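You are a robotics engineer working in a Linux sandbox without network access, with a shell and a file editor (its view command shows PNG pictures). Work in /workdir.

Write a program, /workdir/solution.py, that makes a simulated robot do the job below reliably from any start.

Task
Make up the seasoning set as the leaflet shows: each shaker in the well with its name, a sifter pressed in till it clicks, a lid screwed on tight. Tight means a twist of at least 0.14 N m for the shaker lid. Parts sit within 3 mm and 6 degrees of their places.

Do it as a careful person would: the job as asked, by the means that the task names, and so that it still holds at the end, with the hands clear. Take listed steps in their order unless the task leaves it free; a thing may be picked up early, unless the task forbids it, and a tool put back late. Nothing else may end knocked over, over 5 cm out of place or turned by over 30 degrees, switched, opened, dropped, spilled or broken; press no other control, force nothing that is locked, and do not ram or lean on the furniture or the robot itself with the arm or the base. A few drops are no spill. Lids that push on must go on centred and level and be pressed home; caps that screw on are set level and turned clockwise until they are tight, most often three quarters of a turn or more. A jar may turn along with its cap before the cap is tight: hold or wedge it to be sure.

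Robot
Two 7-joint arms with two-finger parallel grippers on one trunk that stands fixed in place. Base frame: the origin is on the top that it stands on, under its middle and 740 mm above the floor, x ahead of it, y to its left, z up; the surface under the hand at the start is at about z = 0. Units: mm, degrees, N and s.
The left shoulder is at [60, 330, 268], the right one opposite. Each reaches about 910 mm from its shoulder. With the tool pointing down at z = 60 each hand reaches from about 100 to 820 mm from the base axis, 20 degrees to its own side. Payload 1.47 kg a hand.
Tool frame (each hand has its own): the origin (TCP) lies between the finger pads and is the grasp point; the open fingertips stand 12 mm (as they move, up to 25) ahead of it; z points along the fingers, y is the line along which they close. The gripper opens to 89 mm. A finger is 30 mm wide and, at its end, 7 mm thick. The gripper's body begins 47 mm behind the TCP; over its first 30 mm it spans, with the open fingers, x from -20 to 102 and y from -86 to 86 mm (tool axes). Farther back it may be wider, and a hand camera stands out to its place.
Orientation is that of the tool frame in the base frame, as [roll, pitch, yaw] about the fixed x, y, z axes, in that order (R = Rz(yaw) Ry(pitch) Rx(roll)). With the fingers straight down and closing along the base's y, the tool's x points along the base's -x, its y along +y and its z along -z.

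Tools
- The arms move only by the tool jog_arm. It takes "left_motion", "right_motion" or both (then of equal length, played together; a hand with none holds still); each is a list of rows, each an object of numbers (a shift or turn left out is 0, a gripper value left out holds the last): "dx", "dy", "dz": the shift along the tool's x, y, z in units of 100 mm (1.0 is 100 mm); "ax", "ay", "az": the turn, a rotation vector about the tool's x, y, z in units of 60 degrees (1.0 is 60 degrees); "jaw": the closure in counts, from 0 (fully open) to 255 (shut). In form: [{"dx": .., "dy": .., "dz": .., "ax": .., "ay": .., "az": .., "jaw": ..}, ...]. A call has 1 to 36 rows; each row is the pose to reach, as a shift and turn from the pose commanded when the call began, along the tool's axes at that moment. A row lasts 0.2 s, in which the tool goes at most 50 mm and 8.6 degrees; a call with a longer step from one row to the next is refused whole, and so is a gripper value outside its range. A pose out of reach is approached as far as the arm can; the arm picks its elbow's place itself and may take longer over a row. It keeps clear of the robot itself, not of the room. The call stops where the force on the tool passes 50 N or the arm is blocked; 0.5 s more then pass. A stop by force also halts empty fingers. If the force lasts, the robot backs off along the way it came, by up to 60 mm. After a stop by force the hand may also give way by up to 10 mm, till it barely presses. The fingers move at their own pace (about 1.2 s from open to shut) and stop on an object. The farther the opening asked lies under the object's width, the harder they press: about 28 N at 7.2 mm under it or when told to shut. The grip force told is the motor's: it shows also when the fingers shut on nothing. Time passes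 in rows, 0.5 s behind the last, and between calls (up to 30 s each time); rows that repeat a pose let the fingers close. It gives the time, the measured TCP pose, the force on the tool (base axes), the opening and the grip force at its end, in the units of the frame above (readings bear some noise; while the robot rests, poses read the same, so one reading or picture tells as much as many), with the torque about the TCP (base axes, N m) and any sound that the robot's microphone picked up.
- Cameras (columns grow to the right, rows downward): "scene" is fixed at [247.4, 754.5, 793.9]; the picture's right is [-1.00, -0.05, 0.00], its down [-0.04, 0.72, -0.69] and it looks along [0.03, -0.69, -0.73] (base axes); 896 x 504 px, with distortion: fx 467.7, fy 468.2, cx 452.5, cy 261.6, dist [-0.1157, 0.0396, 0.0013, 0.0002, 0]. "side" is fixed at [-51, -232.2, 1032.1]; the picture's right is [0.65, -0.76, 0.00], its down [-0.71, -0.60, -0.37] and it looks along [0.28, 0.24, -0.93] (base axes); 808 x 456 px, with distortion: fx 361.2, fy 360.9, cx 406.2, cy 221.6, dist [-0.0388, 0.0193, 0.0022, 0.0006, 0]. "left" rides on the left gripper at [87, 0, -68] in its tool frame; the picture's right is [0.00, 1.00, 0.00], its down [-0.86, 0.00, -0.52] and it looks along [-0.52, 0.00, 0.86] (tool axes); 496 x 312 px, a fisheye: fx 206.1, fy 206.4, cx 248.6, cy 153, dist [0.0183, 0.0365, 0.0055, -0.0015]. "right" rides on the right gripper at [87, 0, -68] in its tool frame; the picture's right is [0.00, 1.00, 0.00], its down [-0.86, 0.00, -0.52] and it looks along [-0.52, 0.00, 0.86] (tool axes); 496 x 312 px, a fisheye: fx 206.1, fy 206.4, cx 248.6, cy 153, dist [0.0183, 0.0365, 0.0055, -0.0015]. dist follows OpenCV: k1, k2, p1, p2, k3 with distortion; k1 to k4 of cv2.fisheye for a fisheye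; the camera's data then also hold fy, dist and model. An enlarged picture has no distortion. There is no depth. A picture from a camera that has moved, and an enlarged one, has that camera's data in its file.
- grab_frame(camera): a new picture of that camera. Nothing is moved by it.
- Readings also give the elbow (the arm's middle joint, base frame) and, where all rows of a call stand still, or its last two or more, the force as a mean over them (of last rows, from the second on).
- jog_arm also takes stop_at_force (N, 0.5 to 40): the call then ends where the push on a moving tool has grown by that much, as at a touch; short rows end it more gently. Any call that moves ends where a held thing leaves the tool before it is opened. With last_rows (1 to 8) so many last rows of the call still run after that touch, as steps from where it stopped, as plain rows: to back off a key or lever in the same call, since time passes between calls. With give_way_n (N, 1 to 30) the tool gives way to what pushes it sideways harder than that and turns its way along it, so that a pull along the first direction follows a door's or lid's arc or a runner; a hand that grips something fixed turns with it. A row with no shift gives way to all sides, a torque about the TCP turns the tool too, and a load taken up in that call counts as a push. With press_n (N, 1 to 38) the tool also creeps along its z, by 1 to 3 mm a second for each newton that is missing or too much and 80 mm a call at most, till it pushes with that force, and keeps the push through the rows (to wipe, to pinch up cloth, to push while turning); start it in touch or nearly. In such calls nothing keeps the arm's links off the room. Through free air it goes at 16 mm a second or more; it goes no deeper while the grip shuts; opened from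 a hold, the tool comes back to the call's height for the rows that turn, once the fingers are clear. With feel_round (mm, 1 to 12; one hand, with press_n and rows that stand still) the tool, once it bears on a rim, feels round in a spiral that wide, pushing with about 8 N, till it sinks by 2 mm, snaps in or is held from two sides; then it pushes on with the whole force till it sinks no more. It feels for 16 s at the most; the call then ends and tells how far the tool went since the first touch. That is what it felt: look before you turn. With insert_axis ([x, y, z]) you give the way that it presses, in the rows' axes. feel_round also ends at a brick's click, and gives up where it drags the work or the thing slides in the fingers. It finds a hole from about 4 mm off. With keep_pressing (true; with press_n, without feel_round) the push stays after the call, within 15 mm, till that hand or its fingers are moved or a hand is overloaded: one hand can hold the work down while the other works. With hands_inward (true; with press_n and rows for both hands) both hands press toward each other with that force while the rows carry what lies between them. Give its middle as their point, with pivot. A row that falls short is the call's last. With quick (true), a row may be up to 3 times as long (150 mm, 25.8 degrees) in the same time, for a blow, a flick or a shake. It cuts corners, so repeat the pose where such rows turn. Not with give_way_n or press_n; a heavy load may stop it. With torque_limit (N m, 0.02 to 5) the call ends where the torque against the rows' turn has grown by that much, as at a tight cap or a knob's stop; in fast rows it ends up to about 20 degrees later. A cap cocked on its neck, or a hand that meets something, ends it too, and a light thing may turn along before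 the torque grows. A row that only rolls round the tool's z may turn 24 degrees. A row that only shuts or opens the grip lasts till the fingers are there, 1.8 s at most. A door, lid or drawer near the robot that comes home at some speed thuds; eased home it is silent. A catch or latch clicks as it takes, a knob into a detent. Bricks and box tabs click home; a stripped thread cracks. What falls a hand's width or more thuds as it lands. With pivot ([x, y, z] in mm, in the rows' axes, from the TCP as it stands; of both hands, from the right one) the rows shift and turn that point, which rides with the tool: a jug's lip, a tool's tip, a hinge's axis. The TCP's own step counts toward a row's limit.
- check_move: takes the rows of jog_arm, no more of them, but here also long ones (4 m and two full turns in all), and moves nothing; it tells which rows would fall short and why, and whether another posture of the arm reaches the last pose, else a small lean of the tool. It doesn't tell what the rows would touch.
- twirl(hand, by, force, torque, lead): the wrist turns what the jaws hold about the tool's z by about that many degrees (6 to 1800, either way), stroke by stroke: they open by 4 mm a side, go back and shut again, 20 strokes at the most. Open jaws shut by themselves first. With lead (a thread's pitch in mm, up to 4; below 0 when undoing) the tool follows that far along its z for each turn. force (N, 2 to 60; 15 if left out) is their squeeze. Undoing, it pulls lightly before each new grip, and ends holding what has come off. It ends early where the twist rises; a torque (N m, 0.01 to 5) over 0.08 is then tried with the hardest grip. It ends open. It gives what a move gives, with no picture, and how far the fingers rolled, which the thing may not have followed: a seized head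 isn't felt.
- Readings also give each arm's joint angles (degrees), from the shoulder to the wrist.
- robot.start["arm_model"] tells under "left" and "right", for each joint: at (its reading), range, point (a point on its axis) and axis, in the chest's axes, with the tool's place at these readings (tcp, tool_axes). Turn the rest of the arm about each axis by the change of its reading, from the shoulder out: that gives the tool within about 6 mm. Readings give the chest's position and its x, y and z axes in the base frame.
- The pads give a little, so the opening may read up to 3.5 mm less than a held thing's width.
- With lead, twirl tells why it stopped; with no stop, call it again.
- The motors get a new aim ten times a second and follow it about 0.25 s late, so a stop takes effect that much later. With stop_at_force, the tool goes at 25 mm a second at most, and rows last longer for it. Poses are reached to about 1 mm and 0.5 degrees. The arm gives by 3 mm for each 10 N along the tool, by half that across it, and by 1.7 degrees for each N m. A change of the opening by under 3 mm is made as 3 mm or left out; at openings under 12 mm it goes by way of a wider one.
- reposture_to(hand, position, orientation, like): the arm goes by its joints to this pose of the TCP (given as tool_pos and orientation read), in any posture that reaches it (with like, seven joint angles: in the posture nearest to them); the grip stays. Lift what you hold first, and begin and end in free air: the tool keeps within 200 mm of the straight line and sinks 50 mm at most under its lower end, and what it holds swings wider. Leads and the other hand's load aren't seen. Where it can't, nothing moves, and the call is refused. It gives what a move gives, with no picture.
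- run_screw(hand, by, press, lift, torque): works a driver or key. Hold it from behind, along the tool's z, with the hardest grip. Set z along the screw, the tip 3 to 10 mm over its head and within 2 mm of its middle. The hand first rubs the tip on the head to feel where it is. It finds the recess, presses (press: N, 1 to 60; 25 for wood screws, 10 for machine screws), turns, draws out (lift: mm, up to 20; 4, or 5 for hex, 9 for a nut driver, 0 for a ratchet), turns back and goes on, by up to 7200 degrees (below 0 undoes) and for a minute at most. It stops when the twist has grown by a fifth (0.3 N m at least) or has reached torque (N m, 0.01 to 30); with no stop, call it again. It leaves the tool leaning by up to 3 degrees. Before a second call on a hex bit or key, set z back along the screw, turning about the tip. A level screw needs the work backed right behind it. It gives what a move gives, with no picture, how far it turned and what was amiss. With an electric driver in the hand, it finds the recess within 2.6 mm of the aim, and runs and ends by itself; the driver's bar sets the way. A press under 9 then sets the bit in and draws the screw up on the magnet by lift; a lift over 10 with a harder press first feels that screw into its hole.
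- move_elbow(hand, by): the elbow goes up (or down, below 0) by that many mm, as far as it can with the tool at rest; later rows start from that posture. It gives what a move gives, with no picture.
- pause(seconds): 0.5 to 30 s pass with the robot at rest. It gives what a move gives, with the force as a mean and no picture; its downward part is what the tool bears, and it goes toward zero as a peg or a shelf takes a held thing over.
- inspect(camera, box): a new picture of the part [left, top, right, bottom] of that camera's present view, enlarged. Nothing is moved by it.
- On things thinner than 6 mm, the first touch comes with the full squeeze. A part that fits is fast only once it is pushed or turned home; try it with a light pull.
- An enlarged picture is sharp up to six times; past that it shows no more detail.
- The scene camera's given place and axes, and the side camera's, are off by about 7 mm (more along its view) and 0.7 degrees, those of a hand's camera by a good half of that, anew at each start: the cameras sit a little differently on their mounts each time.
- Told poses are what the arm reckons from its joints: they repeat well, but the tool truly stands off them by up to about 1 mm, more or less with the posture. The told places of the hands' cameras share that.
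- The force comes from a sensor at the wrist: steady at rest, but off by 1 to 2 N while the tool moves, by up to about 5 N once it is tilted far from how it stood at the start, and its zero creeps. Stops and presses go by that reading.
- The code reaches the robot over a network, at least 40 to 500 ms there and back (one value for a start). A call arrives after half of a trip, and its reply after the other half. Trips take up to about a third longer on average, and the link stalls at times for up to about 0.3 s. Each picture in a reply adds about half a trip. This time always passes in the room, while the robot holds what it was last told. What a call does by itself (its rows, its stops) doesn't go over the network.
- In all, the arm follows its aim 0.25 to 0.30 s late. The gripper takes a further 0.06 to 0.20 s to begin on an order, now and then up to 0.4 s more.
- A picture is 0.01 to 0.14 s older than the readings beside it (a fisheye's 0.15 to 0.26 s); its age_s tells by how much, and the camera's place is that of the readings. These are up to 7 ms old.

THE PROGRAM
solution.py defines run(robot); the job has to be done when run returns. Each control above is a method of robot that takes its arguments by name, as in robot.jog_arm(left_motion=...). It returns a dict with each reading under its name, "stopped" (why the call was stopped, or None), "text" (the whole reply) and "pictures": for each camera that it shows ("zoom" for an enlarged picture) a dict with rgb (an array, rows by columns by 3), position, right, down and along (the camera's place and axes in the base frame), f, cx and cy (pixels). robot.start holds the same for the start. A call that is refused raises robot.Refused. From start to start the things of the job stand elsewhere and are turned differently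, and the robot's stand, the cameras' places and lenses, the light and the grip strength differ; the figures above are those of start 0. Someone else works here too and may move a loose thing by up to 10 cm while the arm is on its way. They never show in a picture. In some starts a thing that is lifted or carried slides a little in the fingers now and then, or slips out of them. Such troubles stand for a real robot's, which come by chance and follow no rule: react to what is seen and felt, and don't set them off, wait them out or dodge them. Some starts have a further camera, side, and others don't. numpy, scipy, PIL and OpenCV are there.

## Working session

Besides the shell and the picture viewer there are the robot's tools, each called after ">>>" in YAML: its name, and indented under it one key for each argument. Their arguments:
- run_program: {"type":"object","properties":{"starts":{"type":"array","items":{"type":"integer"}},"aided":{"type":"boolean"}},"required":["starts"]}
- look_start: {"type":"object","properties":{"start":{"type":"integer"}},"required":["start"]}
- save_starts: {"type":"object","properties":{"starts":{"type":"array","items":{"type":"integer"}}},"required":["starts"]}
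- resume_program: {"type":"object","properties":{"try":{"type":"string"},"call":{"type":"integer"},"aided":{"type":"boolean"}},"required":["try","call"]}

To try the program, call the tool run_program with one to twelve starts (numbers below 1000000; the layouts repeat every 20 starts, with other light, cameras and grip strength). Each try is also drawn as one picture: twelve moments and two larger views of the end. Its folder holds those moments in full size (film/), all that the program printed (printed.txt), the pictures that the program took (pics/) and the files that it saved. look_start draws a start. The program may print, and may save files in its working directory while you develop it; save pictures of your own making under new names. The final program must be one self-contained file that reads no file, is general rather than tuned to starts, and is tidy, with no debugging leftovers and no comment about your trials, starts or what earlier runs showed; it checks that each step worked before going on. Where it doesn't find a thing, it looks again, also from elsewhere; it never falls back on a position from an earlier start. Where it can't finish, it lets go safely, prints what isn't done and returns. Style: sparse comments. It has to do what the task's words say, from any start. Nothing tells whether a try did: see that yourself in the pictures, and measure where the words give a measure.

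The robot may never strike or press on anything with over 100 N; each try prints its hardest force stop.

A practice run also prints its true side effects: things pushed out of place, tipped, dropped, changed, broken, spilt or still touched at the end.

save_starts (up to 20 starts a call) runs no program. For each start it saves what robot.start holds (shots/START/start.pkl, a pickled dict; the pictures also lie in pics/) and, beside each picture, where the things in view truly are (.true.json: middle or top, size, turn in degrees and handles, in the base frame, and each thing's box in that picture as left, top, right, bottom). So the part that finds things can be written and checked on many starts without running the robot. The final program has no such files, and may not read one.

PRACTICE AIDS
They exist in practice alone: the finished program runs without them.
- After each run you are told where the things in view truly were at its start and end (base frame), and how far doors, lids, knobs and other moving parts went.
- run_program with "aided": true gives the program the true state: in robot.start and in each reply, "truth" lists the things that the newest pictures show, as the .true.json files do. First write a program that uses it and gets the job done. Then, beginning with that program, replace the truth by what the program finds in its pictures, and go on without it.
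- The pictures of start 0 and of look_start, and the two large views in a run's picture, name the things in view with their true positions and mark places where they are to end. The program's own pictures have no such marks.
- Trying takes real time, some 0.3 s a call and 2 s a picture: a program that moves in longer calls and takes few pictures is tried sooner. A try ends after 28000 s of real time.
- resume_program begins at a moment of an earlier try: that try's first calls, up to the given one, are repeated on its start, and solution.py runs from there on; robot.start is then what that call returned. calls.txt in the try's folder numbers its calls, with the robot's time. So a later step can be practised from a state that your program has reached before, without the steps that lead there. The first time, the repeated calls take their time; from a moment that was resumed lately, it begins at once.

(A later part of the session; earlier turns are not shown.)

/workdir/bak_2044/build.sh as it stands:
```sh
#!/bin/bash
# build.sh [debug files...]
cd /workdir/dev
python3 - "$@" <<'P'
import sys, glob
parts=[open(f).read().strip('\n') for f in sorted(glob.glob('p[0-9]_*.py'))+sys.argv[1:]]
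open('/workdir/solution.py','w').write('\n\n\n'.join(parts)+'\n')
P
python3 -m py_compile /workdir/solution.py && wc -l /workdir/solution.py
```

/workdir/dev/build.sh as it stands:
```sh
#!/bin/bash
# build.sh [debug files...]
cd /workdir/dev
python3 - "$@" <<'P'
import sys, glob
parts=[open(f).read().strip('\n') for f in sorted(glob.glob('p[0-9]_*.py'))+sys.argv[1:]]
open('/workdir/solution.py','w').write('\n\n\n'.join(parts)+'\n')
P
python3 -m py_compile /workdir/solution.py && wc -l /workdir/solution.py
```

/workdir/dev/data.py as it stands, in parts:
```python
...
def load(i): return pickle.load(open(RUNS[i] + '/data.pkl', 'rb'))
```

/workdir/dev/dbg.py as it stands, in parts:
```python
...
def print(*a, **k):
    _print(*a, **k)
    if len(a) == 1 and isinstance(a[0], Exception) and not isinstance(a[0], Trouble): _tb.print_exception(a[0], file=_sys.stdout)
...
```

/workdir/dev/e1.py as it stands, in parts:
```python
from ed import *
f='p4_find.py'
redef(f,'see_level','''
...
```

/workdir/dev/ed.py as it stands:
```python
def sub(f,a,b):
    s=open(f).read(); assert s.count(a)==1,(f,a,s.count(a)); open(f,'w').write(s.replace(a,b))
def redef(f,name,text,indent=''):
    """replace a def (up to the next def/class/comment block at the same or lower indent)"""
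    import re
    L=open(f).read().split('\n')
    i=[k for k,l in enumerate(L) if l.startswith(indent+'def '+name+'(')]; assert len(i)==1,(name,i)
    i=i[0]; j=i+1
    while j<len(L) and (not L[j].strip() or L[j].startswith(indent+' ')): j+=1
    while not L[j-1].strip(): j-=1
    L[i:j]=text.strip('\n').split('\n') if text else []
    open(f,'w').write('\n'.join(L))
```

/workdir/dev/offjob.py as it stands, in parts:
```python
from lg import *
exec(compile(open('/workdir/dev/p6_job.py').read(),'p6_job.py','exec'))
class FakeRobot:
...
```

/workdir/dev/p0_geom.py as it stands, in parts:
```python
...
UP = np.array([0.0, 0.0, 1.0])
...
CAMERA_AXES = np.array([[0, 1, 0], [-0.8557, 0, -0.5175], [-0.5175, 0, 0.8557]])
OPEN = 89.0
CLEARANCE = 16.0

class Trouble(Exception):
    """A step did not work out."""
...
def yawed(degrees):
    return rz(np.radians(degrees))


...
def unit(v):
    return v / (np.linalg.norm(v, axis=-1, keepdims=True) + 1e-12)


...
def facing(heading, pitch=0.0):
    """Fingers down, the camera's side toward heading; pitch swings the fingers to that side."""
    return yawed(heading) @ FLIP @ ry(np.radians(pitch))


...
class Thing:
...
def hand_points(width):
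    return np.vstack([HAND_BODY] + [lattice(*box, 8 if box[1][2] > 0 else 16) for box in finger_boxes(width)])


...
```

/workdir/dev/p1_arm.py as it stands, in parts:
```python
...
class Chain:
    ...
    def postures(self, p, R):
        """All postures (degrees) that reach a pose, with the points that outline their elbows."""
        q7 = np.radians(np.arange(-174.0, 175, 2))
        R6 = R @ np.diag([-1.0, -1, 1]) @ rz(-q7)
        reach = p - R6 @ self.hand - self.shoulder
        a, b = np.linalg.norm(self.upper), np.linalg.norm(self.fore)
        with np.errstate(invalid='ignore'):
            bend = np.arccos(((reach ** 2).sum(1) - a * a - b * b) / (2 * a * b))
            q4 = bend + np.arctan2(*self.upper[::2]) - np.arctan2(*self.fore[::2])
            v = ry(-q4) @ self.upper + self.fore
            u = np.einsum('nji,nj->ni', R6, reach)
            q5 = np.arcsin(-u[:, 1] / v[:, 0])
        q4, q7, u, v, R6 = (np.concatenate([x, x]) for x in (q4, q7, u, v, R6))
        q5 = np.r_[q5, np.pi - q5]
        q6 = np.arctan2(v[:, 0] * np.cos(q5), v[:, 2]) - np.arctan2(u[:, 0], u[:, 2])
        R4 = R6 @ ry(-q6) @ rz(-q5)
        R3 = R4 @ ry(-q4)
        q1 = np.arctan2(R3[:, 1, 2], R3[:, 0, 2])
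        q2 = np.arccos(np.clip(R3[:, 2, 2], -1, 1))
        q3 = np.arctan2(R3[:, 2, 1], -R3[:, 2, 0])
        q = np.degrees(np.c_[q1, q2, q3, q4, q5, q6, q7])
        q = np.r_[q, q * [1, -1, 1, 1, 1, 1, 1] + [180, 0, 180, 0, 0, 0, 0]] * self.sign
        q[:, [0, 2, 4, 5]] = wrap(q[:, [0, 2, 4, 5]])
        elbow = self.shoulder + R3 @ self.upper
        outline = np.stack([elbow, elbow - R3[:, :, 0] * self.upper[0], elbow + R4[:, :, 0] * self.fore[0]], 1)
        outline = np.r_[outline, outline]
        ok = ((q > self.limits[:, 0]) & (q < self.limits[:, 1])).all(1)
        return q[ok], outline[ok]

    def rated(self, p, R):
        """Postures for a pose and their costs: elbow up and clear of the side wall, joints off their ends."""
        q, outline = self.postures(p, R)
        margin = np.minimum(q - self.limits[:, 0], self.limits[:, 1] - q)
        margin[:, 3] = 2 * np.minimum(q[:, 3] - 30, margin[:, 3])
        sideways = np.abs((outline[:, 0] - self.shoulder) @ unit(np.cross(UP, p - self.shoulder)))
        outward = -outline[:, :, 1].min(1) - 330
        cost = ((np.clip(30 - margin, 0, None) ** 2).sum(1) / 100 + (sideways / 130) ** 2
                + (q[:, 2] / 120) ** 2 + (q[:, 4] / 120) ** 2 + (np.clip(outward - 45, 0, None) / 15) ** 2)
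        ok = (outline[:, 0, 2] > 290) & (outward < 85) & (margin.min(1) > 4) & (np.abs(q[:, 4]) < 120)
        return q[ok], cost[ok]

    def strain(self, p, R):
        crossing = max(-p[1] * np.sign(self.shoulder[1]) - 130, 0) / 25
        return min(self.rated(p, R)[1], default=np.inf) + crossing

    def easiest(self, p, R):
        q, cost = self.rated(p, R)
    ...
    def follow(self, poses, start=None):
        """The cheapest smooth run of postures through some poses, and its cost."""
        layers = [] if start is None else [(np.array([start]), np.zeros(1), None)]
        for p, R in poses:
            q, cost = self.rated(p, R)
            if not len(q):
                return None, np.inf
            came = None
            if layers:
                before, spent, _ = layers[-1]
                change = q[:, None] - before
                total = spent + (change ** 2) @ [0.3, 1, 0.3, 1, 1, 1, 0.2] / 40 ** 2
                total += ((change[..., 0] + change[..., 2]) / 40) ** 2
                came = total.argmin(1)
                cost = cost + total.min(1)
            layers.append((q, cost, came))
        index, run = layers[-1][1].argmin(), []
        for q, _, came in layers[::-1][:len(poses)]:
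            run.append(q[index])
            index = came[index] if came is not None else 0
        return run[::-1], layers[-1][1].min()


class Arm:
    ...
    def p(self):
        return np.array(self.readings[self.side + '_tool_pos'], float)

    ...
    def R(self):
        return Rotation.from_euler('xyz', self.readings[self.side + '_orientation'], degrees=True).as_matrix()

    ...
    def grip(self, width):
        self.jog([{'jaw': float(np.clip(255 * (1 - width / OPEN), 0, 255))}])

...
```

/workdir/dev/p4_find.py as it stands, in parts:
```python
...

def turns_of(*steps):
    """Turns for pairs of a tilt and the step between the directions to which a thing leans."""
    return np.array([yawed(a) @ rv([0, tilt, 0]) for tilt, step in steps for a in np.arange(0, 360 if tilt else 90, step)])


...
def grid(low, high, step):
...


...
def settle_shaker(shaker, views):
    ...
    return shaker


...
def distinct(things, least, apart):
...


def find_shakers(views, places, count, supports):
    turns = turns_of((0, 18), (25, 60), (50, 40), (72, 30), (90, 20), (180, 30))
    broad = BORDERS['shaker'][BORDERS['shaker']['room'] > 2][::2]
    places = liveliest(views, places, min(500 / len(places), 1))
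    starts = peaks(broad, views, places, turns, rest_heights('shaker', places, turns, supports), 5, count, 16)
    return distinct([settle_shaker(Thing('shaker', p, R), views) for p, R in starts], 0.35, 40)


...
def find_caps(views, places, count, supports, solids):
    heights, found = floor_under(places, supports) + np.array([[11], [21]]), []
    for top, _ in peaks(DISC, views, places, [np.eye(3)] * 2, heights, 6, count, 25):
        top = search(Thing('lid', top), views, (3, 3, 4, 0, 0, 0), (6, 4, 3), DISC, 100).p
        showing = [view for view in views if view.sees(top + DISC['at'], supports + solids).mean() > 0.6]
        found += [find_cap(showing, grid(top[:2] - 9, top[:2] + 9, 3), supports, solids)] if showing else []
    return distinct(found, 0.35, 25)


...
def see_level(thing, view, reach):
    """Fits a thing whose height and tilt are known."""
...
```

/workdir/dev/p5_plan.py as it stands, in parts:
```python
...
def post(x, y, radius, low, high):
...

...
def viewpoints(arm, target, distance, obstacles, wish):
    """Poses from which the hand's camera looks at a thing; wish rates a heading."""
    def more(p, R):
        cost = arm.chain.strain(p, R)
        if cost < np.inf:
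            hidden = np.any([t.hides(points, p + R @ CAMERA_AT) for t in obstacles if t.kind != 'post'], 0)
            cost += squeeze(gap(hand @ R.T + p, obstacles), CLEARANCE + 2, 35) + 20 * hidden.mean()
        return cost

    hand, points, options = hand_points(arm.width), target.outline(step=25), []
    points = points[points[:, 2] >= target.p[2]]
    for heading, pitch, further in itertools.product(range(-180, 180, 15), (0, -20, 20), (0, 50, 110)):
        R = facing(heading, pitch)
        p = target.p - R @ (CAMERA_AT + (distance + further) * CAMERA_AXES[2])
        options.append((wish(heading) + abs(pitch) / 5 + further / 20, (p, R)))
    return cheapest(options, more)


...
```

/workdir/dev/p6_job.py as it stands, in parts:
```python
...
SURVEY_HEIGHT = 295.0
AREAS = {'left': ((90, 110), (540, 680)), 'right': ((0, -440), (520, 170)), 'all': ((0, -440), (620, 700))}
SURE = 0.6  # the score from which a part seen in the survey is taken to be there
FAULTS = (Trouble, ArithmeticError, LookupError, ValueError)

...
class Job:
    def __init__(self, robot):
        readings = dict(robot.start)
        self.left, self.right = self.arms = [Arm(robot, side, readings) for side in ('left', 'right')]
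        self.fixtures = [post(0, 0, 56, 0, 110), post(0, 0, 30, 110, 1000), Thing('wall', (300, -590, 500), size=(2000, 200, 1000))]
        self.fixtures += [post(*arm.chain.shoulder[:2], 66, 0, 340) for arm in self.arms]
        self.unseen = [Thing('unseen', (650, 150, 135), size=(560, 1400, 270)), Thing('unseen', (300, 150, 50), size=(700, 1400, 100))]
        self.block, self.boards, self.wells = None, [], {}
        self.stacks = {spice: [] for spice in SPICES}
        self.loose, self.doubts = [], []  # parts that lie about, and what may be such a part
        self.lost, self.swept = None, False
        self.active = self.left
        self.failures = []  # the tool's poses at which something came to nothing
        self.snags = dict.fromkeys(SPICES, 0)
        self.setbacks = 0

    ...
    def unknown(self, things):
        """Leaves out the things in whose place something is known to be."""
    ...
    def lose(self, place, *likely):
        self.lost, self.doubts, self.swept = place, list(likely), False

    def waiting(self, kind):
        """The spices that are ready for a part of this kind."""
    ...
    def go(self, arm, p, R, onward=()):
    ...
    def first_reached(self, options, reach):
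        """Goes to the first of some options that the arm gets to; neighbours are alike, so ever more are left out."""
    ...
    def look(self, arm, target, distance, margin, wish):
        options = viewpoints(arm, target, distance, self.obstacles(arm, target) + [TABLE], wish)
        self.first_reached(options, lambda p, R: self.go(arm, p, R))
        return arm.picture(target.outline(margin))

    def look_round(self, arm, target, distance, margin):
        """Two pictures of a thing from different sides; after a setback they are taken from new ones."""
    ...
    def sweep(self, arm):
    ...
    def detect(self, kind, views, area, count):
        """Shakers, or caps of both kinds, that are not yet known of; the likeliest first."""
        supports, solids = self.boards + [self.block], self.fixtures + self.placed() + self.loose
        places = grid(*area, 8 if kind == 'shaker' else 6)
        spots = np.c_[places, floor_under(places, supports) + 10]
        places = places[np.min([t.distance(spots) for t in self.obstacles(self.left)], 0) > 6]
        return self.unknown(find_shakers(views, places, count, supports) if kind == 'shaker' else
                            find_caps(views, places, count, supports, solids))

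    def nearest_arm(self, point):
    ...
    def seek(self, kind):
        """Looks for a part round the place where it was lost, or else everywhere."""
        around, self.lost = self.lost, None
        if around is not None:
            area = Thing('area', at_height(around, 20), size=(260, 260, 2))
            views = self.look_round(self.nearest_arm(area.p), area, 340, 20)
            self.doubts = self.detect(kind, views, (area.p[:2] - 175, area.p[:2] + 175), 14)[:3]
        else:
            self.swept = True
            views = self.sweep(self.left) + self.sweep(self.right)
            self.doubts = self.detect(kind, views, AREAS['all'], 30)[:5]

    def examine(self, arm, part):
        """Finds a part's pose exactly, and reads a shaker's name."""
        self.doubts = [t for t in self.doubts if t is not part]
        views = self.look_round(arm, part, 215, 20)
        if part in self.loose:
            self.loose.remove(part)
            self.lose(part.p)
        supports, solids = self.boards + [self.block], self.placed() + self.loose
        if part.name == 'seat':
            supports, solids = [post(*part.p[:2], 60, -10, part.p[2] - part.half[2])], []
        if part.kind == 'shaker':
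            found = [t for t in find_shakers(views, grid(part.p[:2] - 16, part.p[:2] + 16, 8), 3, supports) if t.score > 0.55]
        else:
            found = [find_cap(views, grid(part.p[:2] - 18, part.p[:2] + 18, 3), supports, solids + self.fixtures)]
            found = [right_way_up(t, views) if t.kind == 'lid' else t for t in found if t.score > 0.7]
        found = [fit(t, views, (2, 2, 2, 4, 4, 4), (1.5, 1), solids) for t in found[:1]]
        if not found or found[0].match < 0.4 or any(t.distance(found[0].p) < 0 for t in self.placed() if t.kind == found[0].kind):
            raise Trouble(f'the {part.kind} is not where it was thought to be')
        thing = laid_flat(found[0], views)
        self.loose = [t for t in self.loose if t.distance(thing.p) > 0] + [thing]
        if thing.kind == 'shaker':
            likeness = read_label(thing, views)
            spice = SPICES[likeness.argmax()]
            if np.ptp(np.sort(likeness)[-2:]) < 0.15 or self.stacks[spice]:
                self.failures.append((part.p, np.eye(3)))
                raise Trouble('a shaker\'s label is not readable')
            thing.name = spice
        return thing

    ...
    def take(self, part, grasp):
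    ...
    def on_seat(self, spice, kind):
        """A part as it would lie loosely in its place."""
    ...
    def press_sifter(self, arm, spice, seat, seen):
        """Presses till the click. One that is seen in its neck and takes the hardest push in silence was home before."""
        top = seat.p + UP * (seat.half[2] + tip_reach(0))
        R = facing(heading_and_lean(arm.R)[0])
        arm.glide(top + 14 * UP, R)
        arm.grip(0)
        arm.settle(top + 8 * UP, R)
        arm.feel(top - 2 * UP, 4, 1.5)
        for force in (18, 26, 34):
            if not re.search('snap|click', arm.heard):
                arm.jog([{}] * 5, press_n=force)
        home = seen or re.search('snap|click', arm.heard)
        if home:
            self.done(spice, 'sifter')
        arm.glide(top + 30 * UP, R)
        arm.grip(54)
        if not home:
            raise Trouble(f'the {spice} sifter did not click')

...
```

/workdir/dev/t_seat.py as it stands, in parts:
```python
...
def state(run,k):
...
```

View /workdir/pics/m.png

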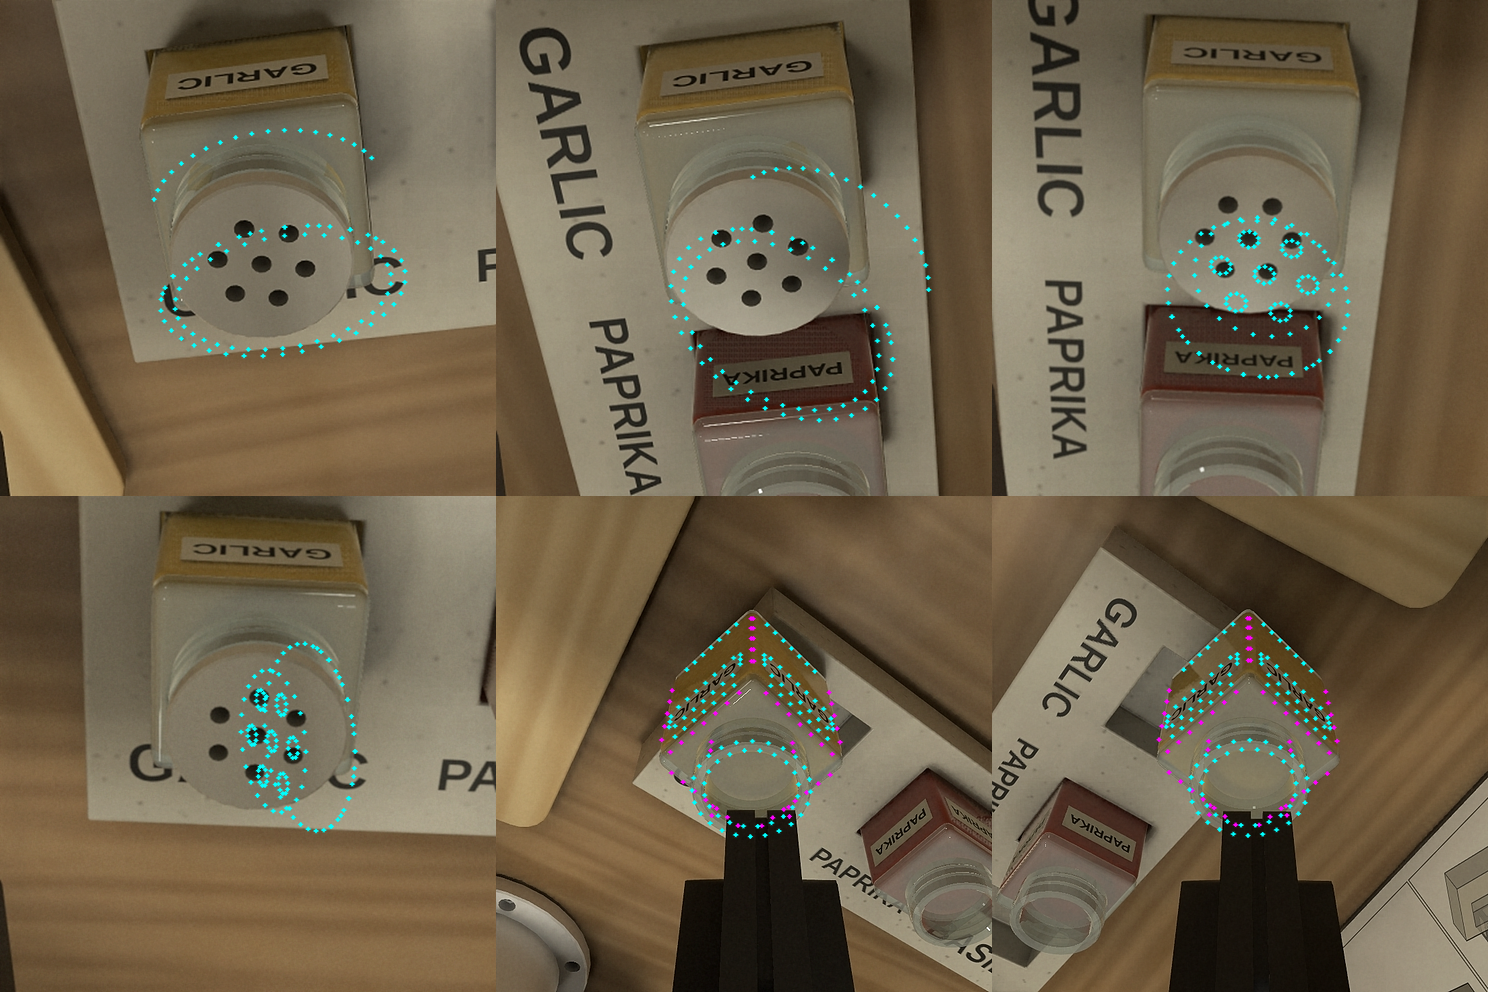

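```bash
cd /workdir/dev; mkdir -p ../bak_2230 && cp p*.py ../bak_2230/; python3 - <<'P'
from ed import *
f='p1_arm.py'
sub(f,'''        """All postures (degrees) that reach a pose, with the points that outline their elbows."""''','''        """All postures (degrees) that reach a pose, with three points at the elbow and three more along the forearm."""''')
sub(f,'''        outline = np.stack([elbow, elbow - R3[:, :, 0] * self.upper[0], elbow + R4[:, :, 0] * self.fore[0]], 1)
''','''        forearm = [elbow + R4 @ (self.fore * (1, 1, share)) for share in (0, 0.5, 0.75, 1)]
        outline = np.stack([elbow, elbow - R3[:, :, 0] * self.upper[0], *forearm], 1)
''')
redef(f,'rated','''
    def rated(self, p, R):
        """Postures for a pose and their costs: elbow up, joints off their ends, links clear of wall, pole and shoulder."""
        q, outline = self.postures(p, R)
        margin = np.minimum(q - self.limits[:, 0], self.limits[:, 1] - q)
        margin[:, 3] = 2 * np.minimum(q[:, 3] - 30, margin[:, 3])
        sideways = np.abs((outline[:, 0] - self.shoulder) @ unit(np.cross(UP, p - self.shoulder)))
        outward = -outline[:, :3, 1].min(1) - 330
        hand = np.broadcast_to(p - np.outer((60, 130, 200), R[:, 2]), (len(q), 3, 3))
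        links = (np.concatenate([outline[:, 3:], hand], 1) - self.shoulder) @ yawed(self.sign[0] * q[:, 0])
        room = np.minimum(np.linalg.norm(np.abs(links) - (0, 70, 0), axis=2).min(1) - 124,
                          np.linalg.norm(outline[:, :, :2], axis=2).min(1) - 75)
        cost = ((np.clip(30 - margin, 0, None) ** 2).sum(1) / 100 + (sideways / 130) ** 2 + (q[:, 2] / 120) ** 2
                + (q[:, 4] / 120) ** 2 + (np.clip(outward - 45, 0, None) / 15) ** 2 + (np.clip(20 - room, 0, None) / 10) ** 2)
        ok = (outline[:, 0, 2] > 290) & (outward < 85) & (room > 0) & (margin.min(1) > 4) & (np.abs(q[:, 4]) < 120)
        return q[ok], cost[ok]
''','    ')
sub(f,'''        """The cheapest smooth run of postures through some poses, and its cost."""''','''        """The cheapest run of postures through some poses, and its cost; the arm never swings over to another posture."""''')
sub(f,'''                came = total.argmin(1)
''','''                slope = np.sin(np.radians(np.maximum(np.abs(q[:, None, 1]), np.abs(before[:, 1]))))
                swing = np.abs(change[..., [0, 2]]).max(-1) * slope
                total[(swing > 35) | (np.abs(change[..., [1, 3, 4, 5]]).max(-1) > 60)] = np.inf
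                came = total.argmin(1)
''')
sub(f,'''            layers.append((q, cost, came))
''','''            if cost.min() == np.inf:
                return None, np.inf
            layers.append((q, cost, came))
''')
sub(f,'''            if not len(q):
                return None, np.inf
            came = None
            if layers:
''','''            came = None
            if layers and len(q):
''')
sub(f,"            if cost.min() == np.inf:","            if not np.isfinite(cost).any():")

f='p4_find.py'
sub(f,"for p, R in starts], 0.35, 40)","for p, R in starts], LIKELY, 40)")
sub(f,"return distinct(found, 0.35, 25)","return distinct(found, LIKELY, 25)")
sub(f,"def turns_of(*steps):","LIKELY, SURE = 0.45, 0.6  # the scores from which a part seen from afar is worth a look, or is taken to be there\n\n\ndef turns_of(*steps):")

f='p5_plan.py'
sub(f,"hand, points, options = hand_points(arm.width), target","hand, points, options = hand_points(max(arm.width, AJAR)), target")
sub('p0_geom.py',"OPEN = 89.0\n","OPEN, AJAR = 89.0, 54.0\n")

f='p6_job.py'
sub(f,"SURE = 0.6  # the score from which a part seen in the survey is taken to be there\n","")
sub(f,"'all': ((0, -440), (620, 700))","'all': ((0, -440), (580, 700))")
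sub(f,'''        self.fixtures = [post(0, 0, 56, 0, 110), post(0, 0, 30, 110, 1000), Thing('wall', (300, -590, 500), size=(2000, 200, 1000))]
        self.fixtures += [post(*arm.chain.shoulder[:2], 66, 0, 340) for arm in self.arms]
''','''        self.fixtures = POLE + ROOM + [post(*arm.chain.shoulder[:2], 66, 0, 340) for arm in self.arms]
''')
sub(f,"FAULTS = (",'''POLE = [post(0, 0, 56, 0, 110), post(0, 0, 30, 110, 1000)]
ROOM = [Thing('wall', (300, -590, 500), size=(2000, 200, 1000)), post(610, -490, 125, 0, 260)]  # the side wall and its corner
FAULTS = (''')
sub(f,'''        self.lost, self.swept = None, False
''','''        self.lost, self.swept, self.blanks = None, False, []
''')
sub(f,'''        self.lost, self.doubts, self.swept = place, list(likely), False
''','''        self.lost, self.doubts = place, list(likely)
''')
sub(f,'''        self.first_reached(options, lambda p, R: self.go(arm, p, R))
''','''        self.first_reached(options, lambda p, R: self.go(arm, p, R))
        if arm.load is None and arm.width < AJAR - 12:
            arm.grip(AJAR)
''')
sub(f,'''        return self.unknown(find_shakers(views, places, count, supports) if kind == 'shaker' else
                            find_caps(views, places, count, supports, solids))
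''','''        found = find_shakers(views, places, count, supports) if kind == 'shaker' else find_caps(views, places, count, supports, solids)
        for thing in found:
            thing.score -= 0.2 * sum(np.linalg.norm(thing.p - blank) < 25 for blank in self.blanks)
        return self.unknown(distinct(found, LIKELY, 0))
''')
sub(f,'''        around, self.lost = self.lost, None
        if around is not None:
''','''        around, self.lost = self.lost, None
        self.swept = around is None
        if around is not None:
''')
sub(f,'''            self.swept = True
            views = self.sweep(self.left) + self.sweep(self.right)
            self.doubts = self.detect(kind, views, AREAS['all'], 30)[:5]
''','''            views = self.sweep(self.left) + self.sweep(self.right)
            self.doubts = self.detect(kind, views, AREAS['all'], 30)[:4] + [self.on_seat(spice, kind) for spice in self.waiting(kind)]
''')
sub(f,'''            found = [t for t in find_shakers(views, grid(part.p[:2] - 16, part.p[:2] + 16, 8), 3, supports) if t.score > 0.55]
        else:
''','''            found = find_shakers(views, grid(part.p[:2] - 16, part.p[:2] + 16, 8), 3, supports)
            found = distinct(found + [settle_shaker(Thing('shaker', part.p, part.R), views)], 0.55, 40)
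        elif part.name == 'seat' and (level := see_level(part, views[0], 6)).match > 0.6:
            found = [Thing(part.kind, level.p, level.R)]
        else:
''')
sub(f,'''            raise Trouble(f'the {part.kind} is not where it was thought to be')
''','''            self.blanks.append(part.p)
            raise Trouble(f'the {part.kind} is not where it was thought to be')
''')
s=open(f).read().replace('arm.grip(54)','arm.grip(AJAR)'); open(f,'w').write(s)
P
grep -n "lose(" p6_job.py; cat > t_fol.py <<'P'
from t_seat import *
import time
j=state('019_start1',1160)
r=j.right
t=time.time()
for i in range(200): r.chain.rated(np.array([300,-200,100.]),facing(20))
print((time.time()-t)/200)
rows,ch=pickle.load(open('self.pkl','rb'))
bad=0;badok=[]
for x in rows:
    c=ch[x['side']]; s=c.strain(x['p'],x['R'])
    if x['ok'] and s==np.inf: badok.append((x['run'],x['k'],x['p'].round()))
    if not x['ok']: bad+= s<np.inf
print(len(rows),'ok poses now unreachable',len(badok),'refused still allowed',bad,'of',sum(not x['ok'] for x in rows)); print(badok)
P
python3 t_fol.py
```

```text
62:    def lose(self, place, *likely):
191:            self.lose(part.p)
250:        self.lose(part.p, part)
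259:        self.lose(None)
381:        self.lose(seat.p, self.on_seat(spice, kind))
399:        self.lose(None)
468:                self.lose(part.p, *[t for t in seats if np.linalg.norm((t.p - part.p)[:2]) < 20])
0.001475989818572998
4179 ok poses now unreachable 10 refused still allowed 38 of 81
[('019_start1', 1178, array([ 107., -182.,  256.])), ('019_start1', 1193, array([  81., -163.,  238.])), ('019_start5', 952, array([ 129., -212.,  220.])), ('019_start5', 1010, array([ 129., -211.,  220.])), ('019_start5', 1014, array([ 129., -205.,  190.])), ('019_start5', 1016, array([ 128., -205.,  220.])), ('019_start5', 1019, array([ 119., -194.,  140.])), ('019_start5', 1194, array([ 129., -212.,  220.])), ('019_start5', 1234, array([ 129., -199.,  220.])), ('019_start5', 1237, array([ 119., -194.,  140.]))]
```

```bash
cd /workdir/dev; python3 - <<'P'
from ed import *
sub('p6_job.py',"return self.unknown(distinct(found, LIKELY, 0))","return self.unknown(sorted(found, key=lambda thing: -thing.score))")
P
cat > sm.py <<'P'
import sys,glob,re
for r in sorted(glob.glob('/workdir/runs/%s*'%sys.argv[1])):
    print('=====',r)
    for l in open(r+'/printed.txt'):
        if re.match(r'#\d+ t\d+ cpu[\d.]+ (gauge_load|gauge_seat|survey)|   felt|  (block|leaflet|shaker board|lid board)|   #\d+ insert/(press_sifter|screw_lid)',l): continue
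        if re.match(r'#\d+ t\d+ cpu[\d.]+ take.*slant 0 |#\d+ t\d+ cpu[\d.]+ examine.*tilt 0.0 ',l) and len(sys.argv)<3: continue
        if re.match(r'  (shaker|sifter|lid) .*m[\d.]+$',l.rstrip()) and len(sys.argv)<3: continue
        print(l.rstrip()[:190])
P
./build.sh dbg.py
```

```text
1725 /workdir/solution.py
```

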